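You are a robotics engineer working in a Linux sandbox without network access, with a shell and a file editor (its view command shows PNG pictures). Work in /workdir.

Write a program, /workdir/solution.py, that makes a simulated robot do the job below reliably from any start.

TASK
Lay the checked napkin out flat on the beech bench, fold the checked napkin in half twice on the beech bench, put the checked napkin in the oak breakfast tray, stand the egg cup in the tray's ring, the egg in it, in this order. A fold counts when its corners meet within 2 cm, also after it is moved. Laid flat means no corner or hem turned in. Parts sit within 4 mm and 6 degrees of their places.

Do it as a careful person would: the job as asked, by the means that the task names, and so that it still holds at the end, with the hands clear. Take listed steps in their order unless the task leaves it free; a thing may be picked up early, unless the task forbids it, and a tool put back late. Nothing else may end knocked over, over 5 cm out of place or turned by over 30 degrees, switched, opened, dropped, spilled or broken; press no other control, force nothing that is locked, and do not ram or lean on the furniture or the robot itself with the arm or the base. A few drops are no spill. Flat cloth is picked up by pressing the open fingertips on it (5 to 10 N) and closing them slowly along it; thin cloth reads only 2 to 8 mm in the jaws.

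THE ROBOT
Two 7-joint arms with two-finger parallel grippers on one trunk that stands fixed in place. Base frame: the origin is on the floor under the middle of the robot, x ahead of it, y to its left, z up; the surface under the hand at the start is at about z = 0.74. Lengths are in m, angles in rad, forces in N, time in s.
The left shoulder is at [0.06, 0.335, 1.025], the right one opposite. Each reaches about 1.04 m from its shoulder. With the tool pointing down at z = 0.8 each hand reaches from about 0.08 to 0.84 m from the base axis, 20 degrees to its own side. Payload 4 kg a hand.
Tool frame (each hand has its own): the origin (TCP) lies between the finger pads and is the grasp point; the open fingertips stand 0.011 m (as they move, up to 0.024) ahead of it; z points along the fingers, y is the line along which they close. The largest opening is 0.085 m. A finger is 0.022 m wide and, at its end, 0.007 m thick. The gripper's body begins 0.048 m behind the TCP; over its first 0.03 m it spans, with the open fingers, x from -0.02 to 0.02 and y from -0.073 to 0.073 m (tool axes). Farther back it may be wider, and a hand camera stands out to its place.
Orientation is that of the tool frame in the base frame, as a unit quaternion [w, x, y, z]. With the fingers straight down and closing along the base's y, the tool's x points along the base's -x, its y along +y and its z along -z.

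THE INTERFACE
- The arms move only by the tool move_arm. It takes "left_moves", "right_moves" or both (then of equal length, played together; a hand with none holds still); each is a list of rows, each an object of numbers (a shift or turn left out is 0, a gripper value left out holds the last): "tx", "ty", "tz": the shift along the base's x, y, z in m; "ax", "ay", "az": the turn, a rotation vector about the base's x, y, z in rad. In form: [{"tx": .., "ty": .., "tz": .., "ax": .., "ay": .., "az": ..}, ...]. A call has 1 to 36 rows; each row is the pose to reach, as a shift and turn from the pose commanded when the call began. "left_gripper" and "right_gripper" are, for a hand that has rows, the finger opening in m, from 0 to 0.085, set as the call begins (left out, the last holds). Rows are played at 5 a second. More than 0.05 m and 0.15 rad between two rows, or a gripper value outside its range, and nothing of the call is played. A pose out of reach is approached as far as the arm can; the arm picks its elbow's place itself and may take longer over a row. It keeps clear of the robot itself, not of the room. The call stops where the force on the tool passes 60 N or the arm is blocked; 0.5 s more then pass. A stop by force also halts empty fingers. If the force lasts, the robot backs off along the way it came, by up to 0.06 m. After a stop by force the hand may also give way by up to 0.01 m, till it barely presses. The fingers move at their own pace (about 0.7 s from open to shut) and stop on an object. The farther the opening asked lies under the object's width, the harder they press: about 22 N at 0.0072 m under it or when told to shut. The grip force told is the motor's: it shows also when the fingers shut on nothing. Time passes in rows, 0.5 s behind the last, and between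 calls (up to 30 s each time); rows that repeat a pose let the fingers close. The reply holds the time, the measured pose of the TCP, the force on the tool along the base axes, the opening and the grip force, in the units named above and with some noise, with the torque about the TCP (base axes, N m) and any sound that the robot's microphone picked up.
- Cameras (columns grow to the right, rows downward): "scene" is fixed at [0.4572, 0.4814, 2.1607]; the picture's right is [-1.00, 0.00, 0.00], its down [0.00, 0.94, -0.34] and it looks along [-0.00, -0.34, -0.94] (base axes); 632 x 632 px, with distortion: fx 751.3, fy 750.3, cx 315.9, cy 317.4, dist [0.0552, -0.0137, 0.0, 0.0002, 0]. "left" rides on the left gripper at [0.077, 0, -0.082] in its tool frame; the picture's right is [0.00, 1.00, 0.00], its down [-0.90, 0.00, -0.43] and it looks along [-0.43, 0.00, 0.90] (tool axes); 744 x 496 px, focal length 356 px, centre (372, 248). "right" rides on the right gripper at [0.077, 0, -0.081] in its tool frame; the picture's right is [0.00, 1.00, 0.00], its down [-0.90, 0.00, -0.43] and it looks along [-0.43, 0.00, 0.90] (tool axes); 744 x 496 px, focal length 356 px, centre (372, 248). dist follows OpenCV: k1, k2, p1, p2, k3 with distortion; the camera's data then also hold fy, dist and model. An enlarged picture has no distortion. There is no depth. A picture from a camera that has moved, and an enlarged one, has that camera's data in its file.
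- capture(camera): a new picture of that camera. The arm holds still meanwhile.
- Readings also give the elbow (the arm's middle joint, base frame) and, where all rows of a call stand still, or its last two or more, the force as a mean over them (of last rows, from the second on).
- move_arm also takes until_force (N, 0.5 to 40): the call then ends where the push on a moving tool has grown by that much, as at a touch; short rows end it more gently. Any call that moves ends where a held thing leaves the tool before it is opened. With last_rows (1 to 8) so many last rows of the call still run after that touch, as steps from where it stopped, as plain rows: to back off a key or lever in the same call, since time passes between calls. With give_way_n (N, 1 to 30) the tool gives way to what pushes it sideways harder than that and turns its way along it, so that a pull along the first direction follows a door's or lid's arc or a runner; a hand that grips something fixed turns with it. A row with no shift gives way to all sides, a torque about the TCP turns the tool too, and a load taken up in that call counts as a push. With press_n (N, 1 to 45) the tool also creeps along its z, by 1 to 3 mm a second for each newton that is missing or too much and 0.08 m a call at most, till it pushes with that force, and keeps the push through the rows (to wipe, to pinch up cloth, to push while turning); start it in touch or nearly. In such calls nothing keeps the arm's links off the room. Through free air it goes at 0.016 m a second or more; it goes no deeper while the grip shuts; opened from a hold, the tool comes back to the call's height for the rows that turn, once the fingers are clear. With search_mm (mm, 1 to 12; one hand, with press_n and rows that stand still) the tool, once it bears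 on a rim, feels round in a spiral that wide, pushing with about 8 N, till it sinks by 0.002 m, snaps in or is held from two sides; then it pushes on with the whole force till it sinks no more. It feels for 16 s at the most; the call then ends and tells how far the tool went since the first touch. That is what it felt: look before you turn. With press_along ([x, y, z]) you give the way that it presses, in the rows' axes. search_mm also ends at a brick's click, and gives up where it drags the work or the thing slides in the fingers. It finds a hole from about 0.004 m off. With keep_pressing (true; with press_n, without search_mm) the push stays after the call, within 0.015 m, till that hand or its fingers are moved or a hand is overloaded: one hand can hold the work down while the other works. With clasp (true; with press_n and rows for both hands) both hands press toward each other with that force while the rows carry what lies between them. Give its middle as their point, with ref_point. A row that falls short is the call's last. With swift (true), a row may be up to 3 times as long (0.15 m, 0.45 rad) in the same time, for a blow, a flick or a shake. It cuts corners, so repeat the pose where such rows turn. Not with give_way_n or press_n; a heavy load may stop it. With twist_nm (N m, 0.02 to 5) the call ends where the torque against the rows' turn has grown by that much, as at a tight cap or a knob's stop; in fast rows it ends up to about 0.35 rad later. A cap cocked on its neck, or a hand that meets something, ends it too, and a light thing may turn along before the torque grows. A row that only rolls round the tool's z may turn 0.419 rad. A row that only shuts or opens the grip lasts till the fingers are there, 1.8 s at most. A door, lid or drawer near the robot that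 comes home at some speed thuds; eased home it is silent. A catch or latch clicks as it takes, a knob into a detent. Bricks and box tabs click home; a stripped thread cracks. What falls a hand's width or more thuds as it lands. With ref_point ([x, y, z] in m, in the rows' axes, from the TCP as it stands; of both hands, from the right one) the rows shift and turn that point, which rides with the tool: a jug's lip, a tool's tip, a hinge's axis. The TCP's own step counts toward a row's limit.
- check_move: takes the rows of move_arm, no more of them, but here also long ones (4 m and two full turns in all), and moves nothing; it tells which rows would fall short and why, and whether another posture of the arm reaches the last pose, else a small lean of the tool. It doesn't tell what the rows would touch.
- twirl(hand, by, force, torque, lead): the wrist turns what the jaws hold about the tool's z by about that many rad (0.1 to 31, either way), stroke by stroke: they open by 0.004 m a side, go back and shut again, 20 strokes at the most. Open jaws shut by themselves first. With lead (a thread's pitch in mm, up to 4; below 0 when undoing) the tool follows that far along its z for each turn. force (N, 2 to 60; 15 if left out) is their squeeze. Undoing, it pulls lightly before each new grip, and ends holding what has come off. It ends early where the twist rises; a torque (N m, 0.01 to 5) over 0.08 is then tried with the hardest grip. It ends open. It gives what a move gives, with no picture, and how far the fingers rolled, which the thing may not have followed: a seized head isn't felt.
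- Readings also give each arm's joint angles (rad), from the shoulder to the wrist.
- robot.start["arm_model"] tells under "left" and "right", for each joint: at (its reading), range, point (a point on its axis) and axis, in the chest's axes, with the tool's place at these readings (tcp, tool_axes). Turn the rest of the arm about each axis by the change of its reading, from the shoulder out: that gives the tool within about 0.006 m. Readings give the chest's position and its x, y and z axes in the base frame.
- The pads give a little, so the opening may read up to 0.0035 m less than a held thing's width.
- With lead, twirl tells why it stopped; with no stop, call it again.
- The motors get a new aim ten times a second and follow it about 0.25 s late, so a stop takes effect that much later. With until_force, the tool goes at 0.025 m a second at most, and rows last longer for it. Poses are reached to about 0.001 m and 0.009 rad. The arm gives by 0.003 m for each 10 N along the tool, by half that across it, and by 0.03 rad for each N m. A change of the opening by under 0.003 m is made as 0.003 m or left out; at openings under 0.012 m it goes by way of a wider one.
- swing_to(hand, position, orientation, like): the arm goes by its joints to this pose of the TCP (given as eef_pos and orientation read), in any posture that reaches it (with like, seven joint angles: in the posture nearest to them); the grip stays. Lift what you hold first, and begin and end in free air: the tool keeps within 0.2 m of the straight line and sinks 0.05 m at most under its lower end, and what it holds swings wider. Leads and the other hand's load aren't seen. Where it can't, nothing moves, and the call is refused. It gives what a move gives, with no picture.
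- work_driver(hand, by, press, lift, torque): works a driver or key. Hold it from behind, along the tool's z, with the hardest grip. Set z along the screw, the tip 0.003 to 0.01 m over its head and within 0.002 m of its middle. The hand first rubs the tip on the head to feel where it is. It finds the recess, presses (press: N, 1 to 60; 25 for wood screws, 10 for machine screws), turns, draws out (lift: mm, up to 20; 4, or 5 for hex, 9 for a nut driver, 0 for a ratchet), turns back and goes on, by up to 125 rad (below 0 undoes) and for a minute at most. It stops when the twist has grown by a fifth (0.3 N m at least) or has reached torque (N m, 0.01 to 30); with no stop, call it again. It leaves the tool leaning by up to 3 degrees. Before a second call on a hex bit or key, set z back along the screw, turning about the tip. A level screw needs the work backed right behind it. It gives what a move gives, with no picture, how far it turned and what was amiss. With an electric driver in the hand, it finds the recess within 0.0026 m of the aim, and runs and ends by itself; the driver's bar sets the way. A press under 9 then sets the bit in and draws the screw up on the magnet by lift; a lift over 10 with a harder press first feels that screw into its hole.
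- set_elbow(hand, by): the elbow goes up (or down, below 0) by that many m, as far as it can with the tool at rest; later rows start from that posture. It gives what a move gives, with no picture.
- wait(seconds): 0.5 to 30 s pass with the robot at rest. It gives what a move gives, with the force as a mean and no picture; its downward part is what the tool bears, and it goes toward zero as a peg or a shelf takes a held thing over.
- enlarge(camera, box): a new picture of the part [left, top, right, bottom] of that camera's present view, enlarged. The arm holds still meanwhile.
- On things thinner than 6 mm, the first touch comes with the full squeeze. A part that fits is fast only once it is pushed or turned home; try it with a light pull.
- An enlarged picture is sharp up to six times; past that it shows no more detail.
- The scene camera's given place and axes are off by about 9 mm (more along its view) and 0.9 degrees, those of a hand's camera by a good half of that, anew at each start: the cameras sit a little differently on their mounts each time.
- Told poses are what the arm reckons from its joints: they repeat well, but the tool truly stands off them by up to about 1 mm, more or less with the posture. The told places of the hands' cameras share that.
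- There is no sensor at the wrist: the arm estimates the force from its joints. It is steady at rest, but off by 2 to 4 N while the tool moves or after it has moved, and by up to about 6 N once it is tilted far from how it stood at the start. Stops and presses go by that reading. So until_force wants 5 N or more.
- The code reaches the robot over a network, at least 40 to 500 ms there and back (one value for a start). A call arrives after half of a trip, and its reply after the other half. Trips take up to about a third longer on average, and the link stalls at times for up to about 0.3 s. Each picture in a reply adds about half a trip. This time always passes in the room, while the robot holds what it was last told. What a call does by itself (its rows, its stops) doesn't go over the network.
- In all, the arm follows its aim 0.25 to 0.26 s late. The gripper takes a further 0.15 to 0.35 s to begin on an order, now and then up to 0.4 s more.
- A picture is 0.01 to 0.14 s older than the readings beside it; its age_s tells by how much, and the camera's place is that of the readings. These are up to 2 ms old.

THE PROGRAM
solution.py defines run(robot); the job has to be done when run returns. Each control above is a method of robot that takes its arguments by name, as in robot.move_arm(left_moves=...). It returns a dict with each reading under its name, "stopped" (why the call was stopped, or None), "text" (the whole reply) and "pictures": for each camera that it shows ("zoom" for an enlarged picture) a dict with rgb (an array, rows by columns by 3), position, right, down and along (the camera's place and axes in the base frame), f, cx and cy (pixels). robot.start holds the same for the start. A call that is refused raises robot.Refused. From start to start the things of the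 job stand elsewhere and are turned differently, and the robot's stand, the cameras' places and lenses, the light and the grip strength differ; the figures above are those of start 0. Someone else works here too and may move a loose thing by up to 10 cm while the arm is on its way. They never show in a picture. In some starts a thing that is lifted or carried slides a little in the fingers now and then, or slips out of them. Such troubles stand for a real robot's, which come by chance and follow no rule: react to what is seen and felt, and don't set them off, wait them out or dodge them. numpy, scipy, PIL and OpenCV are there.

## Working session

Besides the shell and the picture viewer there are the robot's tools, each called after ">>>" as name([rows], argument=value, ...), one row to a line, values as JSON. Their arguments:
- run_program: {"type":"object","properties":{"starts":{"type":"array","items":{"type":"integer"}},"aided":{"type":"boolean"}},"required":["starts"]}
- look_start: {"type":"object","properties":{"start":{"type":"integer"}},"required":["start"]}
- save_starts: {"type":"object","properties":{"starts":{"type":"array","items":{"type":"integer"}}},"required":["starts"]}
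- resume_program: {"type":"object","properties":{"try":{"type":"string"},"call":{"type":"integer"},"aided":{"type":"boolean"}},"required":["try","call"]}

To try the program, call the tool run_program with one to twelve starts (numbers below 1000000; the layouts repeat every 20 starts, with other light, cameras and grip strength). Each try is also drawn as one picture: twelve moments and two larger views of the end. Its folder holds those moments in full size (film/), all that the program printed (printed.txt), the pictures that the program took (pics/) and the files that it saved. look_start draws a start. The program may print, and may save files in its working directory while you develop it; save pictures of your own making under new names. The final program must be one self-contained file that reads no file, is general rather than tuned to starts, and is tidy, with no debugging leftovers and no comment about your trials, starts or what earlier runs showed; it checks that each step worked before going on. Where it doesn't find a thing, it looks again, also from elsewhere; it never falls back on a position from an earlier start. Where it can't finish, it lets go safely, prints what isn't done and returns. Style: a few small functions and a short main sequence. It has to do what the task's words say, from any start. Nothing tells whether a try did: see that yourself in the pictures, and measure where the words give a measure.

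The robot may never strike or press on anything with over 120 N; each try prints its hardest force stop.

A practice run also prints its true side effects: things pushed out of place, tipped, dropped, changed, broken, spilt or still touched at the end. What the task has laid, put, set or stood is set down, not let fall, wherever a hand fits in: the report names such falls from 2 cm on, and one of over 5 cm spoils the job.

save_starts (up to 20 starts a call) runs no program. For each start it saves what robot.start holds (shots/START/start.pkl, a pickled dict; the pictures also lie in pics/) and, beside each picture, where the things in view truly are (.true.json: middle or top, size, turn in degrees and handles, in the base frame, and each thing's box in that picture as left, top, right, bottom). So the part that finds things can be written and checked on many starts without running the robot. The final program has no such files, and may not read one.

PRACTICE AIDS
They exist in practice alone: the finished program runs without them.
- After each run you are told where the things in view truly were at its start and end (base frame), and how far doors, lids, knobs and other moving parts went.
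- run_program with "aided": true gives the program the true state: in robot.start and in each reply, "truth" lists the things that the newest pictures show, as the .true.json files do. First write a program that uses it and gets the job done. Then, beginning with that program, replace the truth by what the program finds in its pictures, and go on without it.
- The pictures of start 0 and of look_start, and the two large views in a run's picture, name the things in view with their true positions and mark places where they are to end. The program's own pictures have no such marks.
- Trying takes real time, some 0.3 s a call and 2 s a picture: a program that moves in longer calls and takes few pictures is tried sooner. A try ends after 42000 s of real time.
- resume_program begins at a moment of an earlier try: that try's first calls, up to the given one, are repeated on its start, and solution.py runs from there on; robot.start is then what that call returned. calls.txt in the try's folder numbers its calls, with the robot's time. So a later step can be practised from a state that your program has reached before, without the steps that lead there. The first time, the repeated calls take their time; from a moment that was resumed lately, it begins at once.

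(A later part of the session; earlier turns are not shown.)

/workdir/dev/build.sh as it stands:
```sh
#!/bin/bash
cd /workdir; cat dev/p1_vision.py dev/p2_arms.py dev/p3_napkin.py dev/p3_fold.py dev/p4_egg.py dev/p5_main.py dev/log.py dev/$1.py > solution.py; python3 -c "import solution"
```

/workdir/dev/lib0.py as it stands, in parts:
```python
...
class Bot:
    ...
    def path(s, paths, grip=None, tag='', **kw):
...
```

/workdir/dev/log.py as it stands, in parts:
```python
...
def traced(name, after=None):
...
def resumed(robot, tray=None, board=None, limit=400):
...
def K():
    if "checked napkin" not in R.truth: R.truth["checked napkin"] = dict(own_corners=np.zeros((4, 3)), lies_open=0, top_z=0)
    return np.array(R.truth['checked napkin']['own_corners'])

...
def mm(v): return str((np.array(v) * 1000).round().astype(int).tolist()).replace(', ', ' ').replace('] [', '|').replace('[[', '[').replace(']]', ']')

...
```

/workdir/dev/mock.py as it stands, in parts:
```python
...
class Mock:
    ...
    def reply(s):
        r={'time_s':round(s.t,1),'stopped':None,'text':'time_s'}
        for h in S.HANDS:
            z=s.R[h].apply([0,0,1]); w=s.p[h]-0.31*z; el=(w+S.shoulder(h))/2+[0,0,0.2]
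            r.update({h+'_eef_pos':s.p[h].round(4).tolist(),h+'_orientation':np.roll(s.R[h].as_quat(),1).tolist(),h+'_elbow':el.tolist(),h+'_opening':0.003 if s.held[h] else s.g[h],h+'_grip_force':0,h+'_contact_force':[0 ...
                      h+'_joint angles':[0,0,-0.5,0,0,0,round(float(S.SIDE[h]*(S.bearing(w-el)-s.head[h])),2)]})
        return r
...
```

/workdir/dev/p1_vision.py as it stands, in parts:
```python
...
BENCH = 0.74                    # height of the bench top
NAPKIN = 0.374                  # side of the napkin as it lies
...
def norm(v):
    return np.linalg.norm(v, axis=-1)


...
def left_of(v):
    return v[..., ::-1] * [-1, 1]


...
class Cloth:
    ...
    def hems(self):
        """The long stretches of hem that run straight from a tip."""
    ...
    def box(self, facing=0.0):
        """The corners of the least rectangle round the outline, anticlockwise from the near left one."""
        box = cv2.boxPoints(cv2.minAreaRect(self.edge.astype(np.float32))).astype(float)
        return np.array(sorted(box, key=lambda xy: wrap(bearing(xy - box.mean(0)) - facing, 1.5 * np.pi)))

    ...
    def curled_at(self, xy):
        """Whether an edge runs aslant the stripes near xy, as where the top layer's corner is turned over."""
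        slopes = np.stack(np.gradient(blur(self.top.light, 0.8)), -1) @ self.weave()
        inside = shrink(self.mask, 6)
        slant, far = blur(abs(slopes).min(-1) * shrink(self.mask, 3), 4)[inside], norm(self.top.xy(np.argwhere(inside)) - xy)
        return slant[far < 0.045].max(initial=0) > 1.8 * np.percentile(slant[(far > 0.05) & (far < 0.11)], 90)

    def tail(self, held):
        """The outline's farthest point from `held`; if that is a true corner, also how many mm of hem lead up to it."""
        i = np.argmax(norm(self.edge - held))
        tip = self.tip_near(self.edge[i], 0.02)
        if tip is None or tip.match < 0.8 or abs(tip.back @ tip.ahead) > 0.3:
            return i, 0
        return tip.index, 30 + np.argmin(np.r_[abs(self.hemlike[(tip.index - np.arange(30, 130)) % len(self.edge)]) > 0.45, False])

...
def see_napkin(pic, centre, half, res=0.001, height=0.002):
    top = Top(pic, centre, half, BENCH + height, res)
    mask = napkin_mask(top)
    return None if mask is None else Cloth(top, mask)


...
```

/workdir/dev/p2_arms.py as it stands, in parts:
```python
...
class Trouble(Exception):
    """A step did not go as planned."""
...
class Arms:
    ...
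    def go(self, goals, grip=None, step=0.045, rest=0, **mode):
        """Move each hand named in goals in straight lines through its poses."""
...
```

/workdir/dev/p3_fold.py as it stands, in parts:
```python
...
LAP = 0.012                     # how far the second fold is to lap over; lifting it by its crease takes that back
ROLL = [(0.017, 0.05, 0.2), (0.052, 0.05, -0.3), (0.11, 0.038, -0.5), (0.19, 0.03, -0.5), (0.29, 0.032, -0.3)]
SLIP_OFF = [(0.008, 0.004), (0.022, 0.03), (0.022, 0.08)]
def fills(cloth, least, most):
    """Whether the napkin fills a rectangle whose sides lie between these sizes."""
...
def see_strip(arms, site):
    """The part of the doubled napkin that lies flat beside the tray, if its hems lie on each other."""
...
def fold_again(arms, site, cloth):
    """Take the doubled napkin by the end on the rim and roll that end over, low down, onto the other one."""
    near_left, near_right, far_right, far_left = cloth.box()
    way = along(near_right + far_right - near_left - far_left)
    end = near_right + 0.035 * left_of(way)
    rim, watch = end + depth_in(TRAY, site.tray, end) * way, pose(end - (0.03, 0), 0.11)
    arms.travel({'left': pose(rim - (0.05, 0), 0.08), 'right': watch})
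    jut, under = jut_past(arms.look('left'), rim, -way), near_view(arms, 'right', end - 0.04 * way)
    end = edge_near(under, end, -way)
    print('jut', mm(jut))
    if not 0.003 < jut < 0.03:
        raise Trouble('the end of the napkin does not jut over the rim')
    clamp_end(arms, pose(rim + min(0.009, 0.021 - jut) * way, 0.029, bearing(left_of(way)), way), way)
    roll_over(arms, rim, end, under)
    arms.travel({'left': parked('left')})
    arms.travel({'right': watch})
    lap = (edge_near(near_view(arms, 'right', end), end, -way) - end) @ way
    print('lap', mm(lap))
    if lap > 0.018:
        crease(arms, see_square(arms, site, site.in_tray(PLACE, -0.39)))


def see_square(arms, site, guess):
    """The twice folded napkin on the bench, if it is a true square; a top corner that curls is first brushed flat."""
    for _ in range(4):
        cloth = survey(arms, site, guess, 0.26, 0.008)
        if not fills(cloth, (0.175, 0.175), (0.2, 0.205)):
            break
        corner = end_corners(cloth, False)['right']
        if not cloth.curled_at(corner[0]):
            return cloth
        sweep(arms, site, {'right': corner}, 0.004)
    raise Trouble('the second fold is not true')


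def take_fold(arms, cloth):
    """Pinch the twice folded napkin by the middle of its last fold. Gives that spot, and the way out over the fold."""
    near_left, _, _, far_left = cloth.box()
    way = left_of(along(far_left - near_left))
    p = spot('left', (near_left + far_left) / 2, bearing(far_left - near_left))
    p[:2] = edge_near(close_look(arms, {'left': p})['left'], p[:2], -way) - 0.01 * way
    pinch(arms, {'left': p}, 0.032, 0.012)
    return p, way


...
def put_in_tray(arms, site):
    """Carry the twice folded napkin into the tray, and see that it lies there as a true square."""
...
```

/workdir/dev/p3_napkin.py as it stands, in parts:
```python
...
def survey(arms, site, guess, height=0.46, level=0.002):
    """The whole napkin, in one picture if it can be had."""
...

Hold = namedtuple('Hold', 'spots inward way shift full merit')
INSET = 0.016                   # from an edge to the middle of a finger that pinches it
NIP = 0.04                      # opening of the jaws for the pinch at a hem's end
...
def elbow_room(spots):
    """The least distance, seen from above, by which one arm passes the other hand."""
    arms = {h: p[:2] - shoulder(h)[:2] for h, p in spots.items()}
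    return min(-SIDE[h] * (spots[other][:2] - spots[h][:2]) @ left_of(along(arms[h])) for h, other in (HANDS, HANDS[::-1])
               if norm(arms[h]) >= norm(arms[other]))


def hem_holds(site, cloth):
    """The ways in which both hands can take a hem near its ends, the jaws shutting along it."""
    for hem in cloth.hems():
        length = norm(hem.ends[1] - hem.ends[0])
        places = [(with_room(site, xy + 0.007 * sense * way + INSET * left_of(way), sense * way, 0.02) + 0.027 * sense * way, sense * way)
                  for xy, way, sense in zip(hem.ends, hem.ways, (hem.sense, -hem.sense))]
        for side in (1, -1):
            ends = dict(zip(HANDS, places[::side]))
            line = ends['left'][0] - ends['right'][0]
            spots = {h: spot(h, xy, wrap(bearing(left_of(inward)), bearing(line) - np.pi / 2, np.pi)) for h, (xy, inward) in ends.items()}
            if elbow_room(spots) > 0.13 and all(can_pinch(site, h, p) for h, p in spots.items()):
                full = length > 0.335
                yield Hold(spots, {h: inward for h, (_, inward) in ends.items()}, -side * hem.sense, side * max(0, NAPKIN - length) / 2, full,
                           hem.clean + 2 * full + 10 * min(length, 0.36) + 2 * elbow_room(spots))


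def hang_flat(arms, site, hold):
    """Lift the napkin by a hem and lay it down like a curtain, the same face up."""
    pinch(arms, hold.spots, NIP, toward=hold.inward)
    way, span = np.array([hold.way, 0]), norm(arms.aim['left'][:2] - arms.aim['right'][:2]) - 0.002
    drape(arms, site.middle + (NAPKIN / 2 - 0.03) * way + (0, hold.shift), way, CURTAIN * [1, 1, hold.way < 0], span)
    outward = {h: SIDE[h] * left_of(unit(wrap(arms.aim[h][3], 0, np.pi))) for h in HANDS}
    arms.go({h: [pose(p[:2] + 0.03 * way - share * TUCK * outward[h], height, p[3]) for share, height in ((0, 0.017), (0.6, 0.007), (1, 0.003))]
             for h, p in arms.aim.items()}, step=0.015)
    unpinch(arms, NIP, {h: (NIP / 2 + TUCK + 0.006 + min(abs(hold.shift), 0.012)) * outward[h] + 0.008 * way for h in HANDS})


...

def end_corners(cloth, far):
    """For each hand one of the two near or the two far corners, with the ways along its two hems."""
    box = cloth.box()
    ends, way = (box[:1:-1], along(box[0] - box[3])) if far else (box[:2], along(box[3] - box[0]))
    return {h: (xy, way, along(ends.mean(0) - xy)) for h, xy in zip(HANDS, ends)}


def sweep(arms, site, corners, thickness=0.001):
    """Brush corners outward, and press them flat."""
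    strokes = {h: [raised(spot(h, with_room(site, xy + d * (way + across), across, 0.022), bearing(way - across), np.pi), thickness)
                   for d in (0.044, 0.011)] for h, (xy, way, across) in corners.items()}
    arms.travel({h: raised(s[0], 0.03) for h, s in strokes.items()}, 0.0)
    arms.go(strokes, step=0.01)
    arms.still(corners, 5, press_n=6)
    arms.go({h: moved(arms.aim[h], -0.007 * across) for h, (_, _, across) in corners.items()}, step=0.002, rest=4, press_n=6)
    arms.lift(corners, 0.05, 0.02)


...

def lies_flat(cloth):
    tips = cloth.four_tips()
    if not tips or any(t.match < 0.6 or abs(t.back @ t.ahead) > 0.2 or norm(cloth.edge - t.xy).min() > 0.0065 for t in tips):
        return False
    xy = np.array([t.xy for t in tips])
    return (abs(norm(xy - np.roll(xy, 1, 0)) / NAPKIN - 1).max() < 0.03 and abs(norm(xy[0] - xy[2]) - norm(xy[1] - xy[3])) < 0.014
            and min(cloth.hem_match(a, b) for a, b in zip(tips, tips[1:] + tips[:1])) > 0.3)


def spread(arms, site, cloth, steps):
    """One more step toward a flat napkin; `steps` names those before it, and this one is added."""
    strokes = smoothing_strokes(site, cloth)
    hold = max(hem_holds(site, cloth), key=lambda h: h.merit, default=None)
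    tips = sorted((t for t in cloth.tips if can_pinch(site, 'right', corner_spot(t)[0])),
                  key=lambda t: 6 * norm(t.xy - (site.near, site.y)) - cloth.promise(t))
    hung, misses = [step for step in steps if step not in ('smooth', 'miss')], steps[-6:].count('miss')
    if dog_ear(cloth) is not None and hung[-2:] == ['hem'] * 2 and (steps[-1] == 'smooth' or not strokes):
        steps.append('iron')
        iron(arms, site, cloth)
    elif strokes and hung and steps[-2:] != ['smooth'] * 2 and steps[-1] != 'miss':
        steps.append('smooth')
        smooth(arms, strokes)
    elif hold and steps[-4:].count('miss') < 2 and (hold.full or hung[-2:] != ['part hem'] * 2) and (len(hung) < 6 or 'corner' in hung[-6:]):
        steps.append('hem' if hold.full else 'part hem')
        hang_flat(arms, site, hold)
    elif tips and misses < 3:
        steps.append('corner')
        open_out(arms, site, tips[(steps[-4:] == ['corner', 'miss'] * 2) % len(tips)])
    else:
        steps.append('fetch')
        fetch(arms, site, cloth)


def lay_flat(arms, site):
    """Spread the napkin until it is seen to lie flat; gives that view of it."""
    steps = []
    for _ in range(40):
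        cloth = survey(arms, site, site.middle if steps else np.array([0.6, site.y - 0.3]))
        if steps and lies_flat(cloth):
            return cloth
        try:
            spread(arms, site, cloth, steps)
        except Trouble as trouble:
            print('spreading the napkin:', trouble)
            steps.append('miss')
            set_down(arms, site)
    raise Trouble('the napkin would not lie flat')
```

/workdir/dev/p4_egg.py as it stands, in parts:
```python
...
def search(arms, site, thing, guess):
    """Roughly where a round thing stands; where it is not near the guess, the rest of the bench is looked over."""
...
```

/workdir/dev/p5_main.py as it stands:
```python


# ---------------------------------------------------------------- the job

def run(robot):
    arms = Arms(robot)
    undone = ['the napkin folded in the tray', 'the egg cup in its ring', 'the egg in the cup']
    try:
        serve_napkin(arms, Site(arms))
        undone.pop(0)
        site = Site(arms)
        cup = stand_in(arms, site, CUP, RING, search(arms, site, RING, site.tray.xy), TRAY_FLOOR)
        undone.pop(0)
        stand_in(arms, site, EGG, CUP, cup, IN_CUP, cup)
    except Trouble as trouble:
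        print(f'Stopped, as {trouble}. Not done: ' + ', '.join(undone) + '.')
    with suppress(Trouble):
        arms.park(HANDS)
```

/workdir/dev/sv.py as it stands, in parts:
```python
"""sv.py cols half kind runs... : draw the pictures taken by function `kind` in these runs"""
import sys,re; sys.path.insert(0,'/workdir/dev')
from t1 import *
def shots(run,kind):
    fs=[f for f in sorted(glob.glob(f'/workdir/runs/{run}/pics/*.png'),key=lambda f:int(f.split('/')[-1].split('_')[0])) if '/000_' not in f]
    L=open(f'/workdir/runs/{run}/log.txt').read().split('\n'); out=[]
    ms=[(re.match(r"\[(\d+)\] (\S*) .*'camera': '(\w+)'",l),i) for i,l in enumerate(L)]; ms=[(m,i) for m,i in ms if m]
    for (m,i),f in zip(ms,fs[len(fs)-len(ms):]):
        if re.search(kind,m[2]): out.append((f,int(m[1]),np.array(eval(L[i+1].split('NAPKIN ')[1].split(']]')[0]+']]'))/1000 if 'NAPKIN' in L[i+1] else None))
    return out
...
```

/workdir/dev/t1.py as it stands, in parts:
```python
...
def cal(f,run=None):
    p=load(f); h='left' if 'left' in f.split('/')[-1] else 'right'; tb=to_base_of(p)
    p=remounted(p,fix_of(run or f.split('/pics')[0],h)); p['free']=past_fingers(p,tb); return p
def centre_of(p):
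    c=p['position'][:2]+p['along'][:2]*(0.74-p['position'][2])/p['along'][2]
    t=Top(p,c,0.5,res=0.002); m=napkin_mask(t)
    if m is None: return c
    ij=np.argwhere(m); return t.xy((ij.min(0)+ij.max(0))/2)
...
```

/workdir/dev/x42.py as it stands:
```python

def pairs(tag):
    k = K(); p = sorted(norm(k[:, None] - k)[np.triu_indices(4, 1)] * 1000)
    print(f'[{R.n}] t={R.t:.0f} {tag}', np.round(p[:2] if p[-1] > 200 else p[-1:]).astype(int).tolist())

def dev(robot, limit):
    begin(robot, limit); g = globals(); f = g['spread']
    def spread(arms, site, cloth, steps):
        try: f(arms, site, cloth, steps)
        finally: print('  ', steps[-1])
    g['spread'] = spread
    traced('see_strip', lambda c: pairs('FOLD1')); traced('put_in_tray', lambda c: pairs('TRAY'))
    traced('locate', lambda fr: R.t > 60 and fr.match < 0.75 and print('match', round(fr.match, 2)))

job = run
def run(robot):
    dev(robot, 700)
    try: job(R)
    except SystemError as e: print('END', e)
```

>>> resume_program(try="207_start134", call=97, aided=true)

```text
start 134: the program ran to its end; ended at 248 s after 24 calls; force stops 0; side effects: none; picture: runs/217_start134/film.png
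truly, at the start (base frame, m): checked napkin middle [0.579, -0.349, 0.758], its own corners [[0.608, -0.276, 0.745], [0.68, -0.346, 0.743], [0.608, -0.473, 0.741], [0.411, -0.302, 0.741]], 30% lying open; beech bench top [0.585, 0.19, 0.74], turned -90.0 degrees; oak breakfast tray top [0.443, 0.37, 0.746], turned -90.0 degrees; egg cup middle [0.299, -0.333, 0.771], turned -8.0 degrees; boiled egg middle [0.312, -0.244, 0.777], turned -8.0 degrees; oak breakfast tray middle [0.405, 0.37, 0.751], turned -90.0 degrees; egg board middle [0.305, -0.289, 0.752], turned -8.0 degrees
truly, at the end (base frame, m): checked napkin middle [0.439, -0.017, 0.743], its own corners [[0.348, -0.112, 0.741], [0.359, -0.108, 0.76], [0.351, -0.1, 0.741], [0.352, -0.104, 0.741]], 26% lying open; beech bench top [0.585, 0.19, 0.74], turned -90.0 degrees; oak breakfast tray top [0.443, 0.37, 0.746], turned -90.0 degrees; egg cup middle [0.299, -0.333, 0.771], turned -8.0 degrees; boiled egg middle [0.312, -0.244, 0.777], turned -8.0 degrees; egg board middle [0.305, -0.289, 0.752], turned -8.0 degrees; oak breakfast tray middle [0.405, 0.37, 0.751], turned -90.0 degrees
[6] t=215 seen 0.25 brushed [2 2 1|14 4 13|4 15 1|5 11 1] max 19
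pressed [2 2 3|10 6 7|4 15 0|5 11 1] max 13
lifted [1 3 1|16 8 19|4 16 1|5 11 1] max 24
pressed [2 2 2|11 6 11|4 16 0|5 11 1] max 16
lifted [2 3 1|9 6 38|4 15 1|5 11 1] max 38
pressed [2 3 3|12 13 23|4 15 0|5 11 1] max 24
lifted [1 3 1|12 7 20|4 15 1|5 11 1] max 22
pressed [1 3 2|4 5 7|4 16 0|5 11 1] max 13
lifted [1 3 1|12 7 20|4 15 1|5 11 1] max 22
```

```bash
cd /workdir; grep -n -E "clamp_end|left_of\(way\)" dev/x3[0-9].py dev/x4[0-6].py dev/p3_fold_v1.py | cut -c1-190 | head -20; python3 - <<'E'
def sub(f, a, b):
    s = open(f).read(); assert s.count(a) == 1, (f, a, s.count(a)); open(f, 'w').write(s.replace(a, b))
F = 'dev/p3_fold.py'
s = open(F).read(); a, b = s.index("def see_square"), s.index('def take_fold')
open(F, 'w').write(s[:a] + '''def see_square(arms, site, guess):
    """The twice folded napkin on the bench, if it is a true square."""
    cloth = survey(arms, site, guess, 0.26, 0.008)
    if not fills(cloth, (0.175, 0.175), (0.2, 0.205)) or cloth.curled_at(cloth.box()[1]):
        raise Trouble('the second fold is not true')
    return cloth


''' + s[b:])
sub(F, """    end = near_right + 0.035 * left_of(way)
""", """    end = near_right + CLAMP * left_of(way)
""")
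sub(F, "ROLL = [", "CLAMP = 0.062                   # from the open hems to where the end is held, clear of a corner that the rim has turned under\nROLL = [")
N = 'dev/p3_napkin.py'
s = open(N).read(); o = open('dev/p3_v7.py').read()
open(N, 'w').write(s[:s.index('def end_corners')] + o[o.index('def sweep'):o.index('def lies_flat')] + s[s.index('def lies_flat'):])
E
cat > dev/x50.py <<'E'

def run(robot):
    arms, site = resumed(robot, (0.404, 0.372, 0.0), (0.302, -0.288, -0.147))
    site.find_tray = None
    show = lambda tag: print(tag, mm(K() - (0, 0, BENCH)), f'max {norm(K()[:, None] - K()).max()*1000:.0f}')
    for n in ('clamp_end', 'roll_over', 'crease', 'carry'): traced(n, lambda o, n=n: show(n))
    fold_again(arms, site, see_strip(arms, site))
    put_in_tray(arms, site)
E
dev/build.sh x50
```

```text
dev/p3_fold_v1.py:25:        spots[hand] = spot(hand, middle + INSET * left_of(way), bearing(-left_of(way)), np.pi)
dev/p3_fold_v1.py:53:def clamp_end(arms, p, way):
dev/p3_fold_v1.py:92:    end = near_right + 0.035 * left_of(way)
dev/p3_fold_v1.py:100:    clamp_end(arms, pose(rim + min(0.009, 0.021 - jut) * way, 0.029, bearing(left_of(way)), way), way)
```

>>> resume_program(try="207_start134", call=81, aided=true)

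```text
start 134: the program crashed; ended at 213 s after 21 calls; force stops 0; side effects: none; picture: runs/218_start134/film.png
truly, at the start (base frame, m): checked napkin middle [0.579, -0.349, 0.758], its own corners [[0.608, -0.276, 0.745], [0.68, -0.346, 0.743], [0.608, -0.473, 0.741], [0.411, -0.302, 0.741]], 30% lying open; beech bench top [0.585, 0.19, 0.74], turned -90.0 degrees; oak breakfast tray top [0.443, 0.37, 0.746], turned -90.0 degrees; egg cup middle [0.299, -0.333, 0.771], turned -8.0 degrees; boiled egg middle [0.312, -0.244, 0.777], turned -8.0 degrees; oak breakfast tray middle [0.405, 0.37, 0.751], turned -90.0 degrees; egg board middle [0.305, -0.289, 0.752], turned -8.0 degrees
truly, at the end (base frame, m): checked napkin middle [0.439, -0.019, 0.743], its own corners [[0.345, -0.114, 0.741], [0.37, -0.103, 0.764], [0.351, -0.099, 0.741], [0.352, -0.103, 0.741]], 25% lying open; beech bench top [0.585, 0.19, 0.74], turned -90.0 degrees; oak breakfast tray top [0.443, 0.37, 0.746], turned -90.0 degrees; egg cup middle [0.299, -0.333, 0.771], turned -8.0 degrees; boiled egg middle [0.312, -0.244, 0.777], turned -8.0 degrees; oak breakfast tray middle [0.405, 0.37, 0.751], turned -90.0 degrees; egg board middle [0.305, -0.289, 0.752], turned -8.0 degrees
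extent [190 301] 0.97
jut 16
clamp_end [349 251 44|383 242 23|351 -99 1|352 -103 1] max 357
pred -4
roll_over [345 -114 1|370 -103 24|351 -99 1|352 -103 1] max 36
lap 16
[21] t=213 seen 0.25 extent [190 193] 0.96
Traceback (most recent call last):
  File "solution.py", line 1394, in run
    put_in_tray(arms, site)
    ~~~~~~~~~~~^^^^^^^^^^^^
  File "solution.py", line 1117, in put_in_tray
    cloth = see_square(arms, site, guess)
  File "solution.py", line 1084, in see_square
    raise Trouble('the second fold is not true')
<run_path>.Trouble: the second fold is not true
```

```bash
cd /workdir; python3 - <<'E'
def sub(f, a, b):
    s = open(f).read(); assert s.count(a) == 1, (f, a, s.count(a)); open(f, 'w').write(s.replace(a, b))
F = 'dev/p3_fold.py'
sub(F, "near_right + CLAMP * left_of(way)", "near_right + 0.035 * left_of(way)")
sub(F, "CLAMP = 0.062                   # from the open hems to where the end is held, clear of a corner that the rim has turned under\n", "")
E
cat > dev/t18.py <<'E'
import sys; sys.path.insert(0,'/workdir/dev')
from sv import *
for run in sys.argv[1:]:
    L=open(f'/workdir/runs/{run}/log.txt').read(); S=shots(run,'survey'); out=[]; C=[]
    for f,n,K in S:
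        p=cal(f); C.append(see_napkin(p,centre_of(p),0.36))
    for (f,n,K),c,(f2,n2,K2),c2 in zip(S,C,S[1:],C[1:]):
        seg=L[L.index(f'[{n}] '):L.index(f'[{n2}] ')]
        if 'hang_flat' not in seg or not c or not c2 or 'unpinch' not in seg or c.area>0.93*NAPKIN**2: continue
        m=re.search(r'hang_flat>pinch>go.* l \[([^\]]*)\].* r \[([^\]]*)\]',seg); l,r=(np.array(eval(m[i]))[:2] for i in (1,2))
        h=min(c.hems(),key=lambda h:norm(np.mean(h.ends,0)-(l+r)/2),default=None)
        if h: out.append((round(norm(h.ends[0]-h.ends[1])*1000),h.cornered,round(h.clean,2),round(c.area/NAPKIN**2,2),round(c2.area/NAPKIN**2,2),run[-3:],n))
    for o in out: print(*o)
E
python3 dev/t18.py 207_start1{28,29,30,31,32,33,34,35,36,37,38,39} 195_start12{0,1,2,3,4,5,6,7} | sort -n | column -c 200
```

```text
bash: column: command not found
```

```bash
cd /workdir; python3 dev/t18.py 207_start1{28,29,30,31,32,33,34,35,36,37,38,39} 195_start12{0,1,2,3,4,5,6,7} | sort -n | sed 's/True/T/; s/False/F/' | paste - - - -
```

```text
243 F 0.11 0.74 0.68 125 132	253 F 0.21 0.46 0.43 125 58	253 F 0.69 0.49 0.78 133 140	269 F 0.89 0.4 0.56 126 31
289 F 0.91 0.83 0.82 130 205	299 F 0.84 0.68 0.82 130 31	300 F 0.23 0.54 0.74 139 58	301 F 0.0 0.43 0.77 124 137
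301 F 0.0 0.48 0.43 124 121	302 F 0.93 0.68 0.78 125 148	303 F 0.83 0.55 0.79 132 203	305 F 0.85 0.52 0.84 129 50
309 T 0.63 0.89 0.89 124 63	321 F 0.89 0.64 0.85 133 82	324 T 0.82 0.82 0.87 130 221	326 F 0.1 0.62 0.86 132 71
326 F 0.65 0.6 0.89 124 47	336 T 1.41 0.82 0.85 130 105	336 T 1.47 0.53 0.82 130 89	337 F 0.94 0.52 0.87 133 250
339 F 0.89 0.77 0.83 124 153	341 T 0.89 0.84 0.87 129 66	341 T 1.03 0.91 0.92 133 282	341 T 1.27 0.88 0.86 131 64
342 T 0.35 0.58 0.97 123 46	342 T 0.89 0.79 0.92 132 219	344 F 0.15 0.83 0.98 129 203	347 F 0.83 0.62 0.95 125 189
348 F 0.85 0.86 0.88 131 80	348 T 1.32 0.56 0.98 129 125	350 T 0.96 0.45 0.84 136 256	350 T 1.04 0.92 0.96 132 235
350 T 1.3 0.65 0.85 128 188	351 F 0.6 0.87 0.91 133 266	353 T 1.19 0.46 0.89 134 31	353 T 1.21 0.88 0.88 131 96
357 F 0.91 0.62 0.98 131 178	357 T 1.19 0.56 0.97 126 47	358 F 0.94 0.85 0.88 131 48	358 F 0.95 0.58 0.85 131 32
359 T 1.33 0.92 0.95 139 159	360 T 1.38 0.84 0.97 136 272	362 T 1.71 0.87 0.96 130 237	363 T 1.17 0.64 0.89 137 56
366 T 1.51 0.43 0.77 125 74	367 T 1.21 0.9 0.9 139 136	367 T 1.68 0.85 0.95 128 204	369 T 1.61 0.86 0.99 132 87
370 T 1.41 0.6 0.91 120 205	370 T 1.52 0.74 0.95 139 74	370 T 1.69 0.59 0.97 122 31	370 T 1.71 0.62 0.97 127 32
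371 T 1.32 0.63 0.98 136 121	371 T 1.67 0.91 0.99 128 61	373 T 1.56 0.54 0.98 120 50	373 T 1.74 0.61 0.9 128 31
375 T 1.76 0.59 0.98 136 31	376 T 0.96 0.88 0.89 131 112	376 T 1.36 0.62 0.97 138 207	376 T 1.66 0.6 0.98 121 31
376 T 1.75 0.61 0.98 135 31	376 T 1.76 0.83 0.98 124 169	377 T 1.74 0.68 0.96 139 201	378 T 1.67 0.61 0.98 138 58
378 T 1.73 0.85 0.98 132 149	378 T 1.74 0.91 0.93 120 221	381 T 1.78 0.87 0.98 131 240	
```

```bash
cd /workdir; python3 - <<'E'
def sub(f, a, b):
    s = open(f).read(); assert s.count(a) == 1, (f, a, s.count(a)); open(f, 'w').write(s.replace(a, b))
N = 'dev/p3_napkin.py'
sub(N, "'spots inward way shift full merit'", "'spots inward way shift full length merit'")
sub(N, """                full = length > 0.335
                yield Hold(spots, {h: inward for h, (_, inward) in ends.items()}, -side * hem.sense, side * max(0, NAPKIN - length) / 2, full,
                           hem.clean + 2 * full + 10 * min(length, 0.36) + 2 * elbow_room(spots))""",
"""                full = hem.cornered and length > 0.36
                yield Hold(spots, {h: inward for h, (_, inward) in ends.items()}, -side * hem.sense, side * max(0, NAPKIN - length) / 2,
                           full, length, hem.clean + 2 * full + 10 * min(length, 0.36) + 2 * elbow_room(spots))""")
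sub(N, """    hung, misses = [step for step in steps if step not in ('smooth', 'miss')], steps[-6:].count('miss')
""", """    hung, misses = [step for step in steps if step not in ('smooth', 'miss')], steps[-6:].count('miss')
    if hold and not hold.full and hold.length < (0.27 if hung[-4:] == ['corner'] * 4 else 0.33 if hung[-3:] == ['corner'] * 3 else 1):
        hold = None
""")
sub(N, """    elif hold and steps[-4:].count('miss') < 2 and (hold.full or hung[-2:] != ['part hem'] * 2) and (len(hung) < 6 or 'corner' in hung[-6:]):
        steps.append('hem' if hold.full else 'part hem')
""", """    elif hold and steps[-4:].count('miss') < 2 and (len(hung) < 6 or 'corner' in hung[-6:]):
        steps.append('hem')
""")
sub(N, "    for _ in range(40):\n        cloth = survey(", "    while arms.reply['time_s'] < PATIENCE:\n        cloth = survey(")
sub(N, "INSET = 0.016 ", "PATIENCE = 2400                 # time after which no more is done to spread the napkin\nINSET = 0.016 ")
E
sed -n '/^def spread/,$p' dev/p3_napkin.py
python3 - <<'E'
s=open('/workdir/dev/log.py').read()
s=s.replace("traced('see_strip', lambda c: pairs('FOLD1')); traced('put_in_tray', lambda c: pairs('TRAY'))",
"traced('see_strip', lambda c: pairs('FOLD1')); traced('put_in_tray', lambda c: pairs('TRAY')); traced('roll_over', lambda c: pairs('FOLD2')); traced('crease', lambda c: pairs('CREASED')); traced('draw_out', lambda v: print('tail', v.tail(np.array([0.6, -0.6]))[1], end=' '))")
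open('/workdir/dev/log.py','w').write(s)
E
sed -i 's/dev(robot, 700)/dev(robot, 900)/' dev/x42.py; dev/build.sh x42
```

```text
def spread(arms, site, cloth, steps):
    """One more step toward a flat napkin; `steps` names those before it, and this one is added."""
    strokes = smoothing_strokes(site, cloth)
    hold = max(hem_holds(site, cloth), key=lambda h: h.merit, default=None)
    tips = sorted((t for t in cloth.tips if can_pinch(site, 'right', corner_spot(t)[0])),
                  key=lambda t: 6 * norm(t.xy - (site.near, site.y)) - cloth.promise(t))
    hung, misses = [step for step in steps if step not in ('smooth', 'miss')], steps[-6:].count('miss')
    if hold and not hold.full and hold.length < (0.27 if hung[-4:] == ['corner'] * 4 else 0.33 if hung[-3:] == ['corner'] * 3 else 1):
        hold = None
    if dog_ear(cloth) is not None and hung[-2:] == ['hem'] * 2 and (steps[-1] == 'smooth' or not strokes):
        steps.append('iron')
        iron(arms, site, cloth)
    elif strokes and hung and steps[-2:] != ['smooth'] * 2 and steps[-1] != 'miss':
        steps.append('smooth')
        smooth(arms, strokes)
    elif hold and steps[-4:].count('miss') < 2 and (len(hung) < 6 or 'corner' in hung[-6:]):
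        steps.append('hem')
        hang_flat(arms, site, hold)
    elif tips and misses < 3:
        steps.append('corner')
        open_out(arms, site, tips[(steps[-4:] == ['corner', 'miss'] * 2) % len(tips)])
    else:
        steps.append('fetch')
        fetch(arms, site, cloth)


def lay_flat(arms, site):
    """Spread the napkin until it is seen to lie flat; gives that view of it."""
    steps = []
    while arms.reply['time_s'] < PATIENCE:
        cloth = survey(arms, site, site.middle if steps else np.array([0.6, site.y - 0.3]))
        if steps and lies_flat(cloth):
            return cloth
        try:
            spread(arms, site, cloth, steps)
        except Trouble as trouble:
            print('spreading the napkin:', trouble)
            steps.append('miss')
            set_down(arms, site)
    raise Trouble('the napkin would not lie flat')
```

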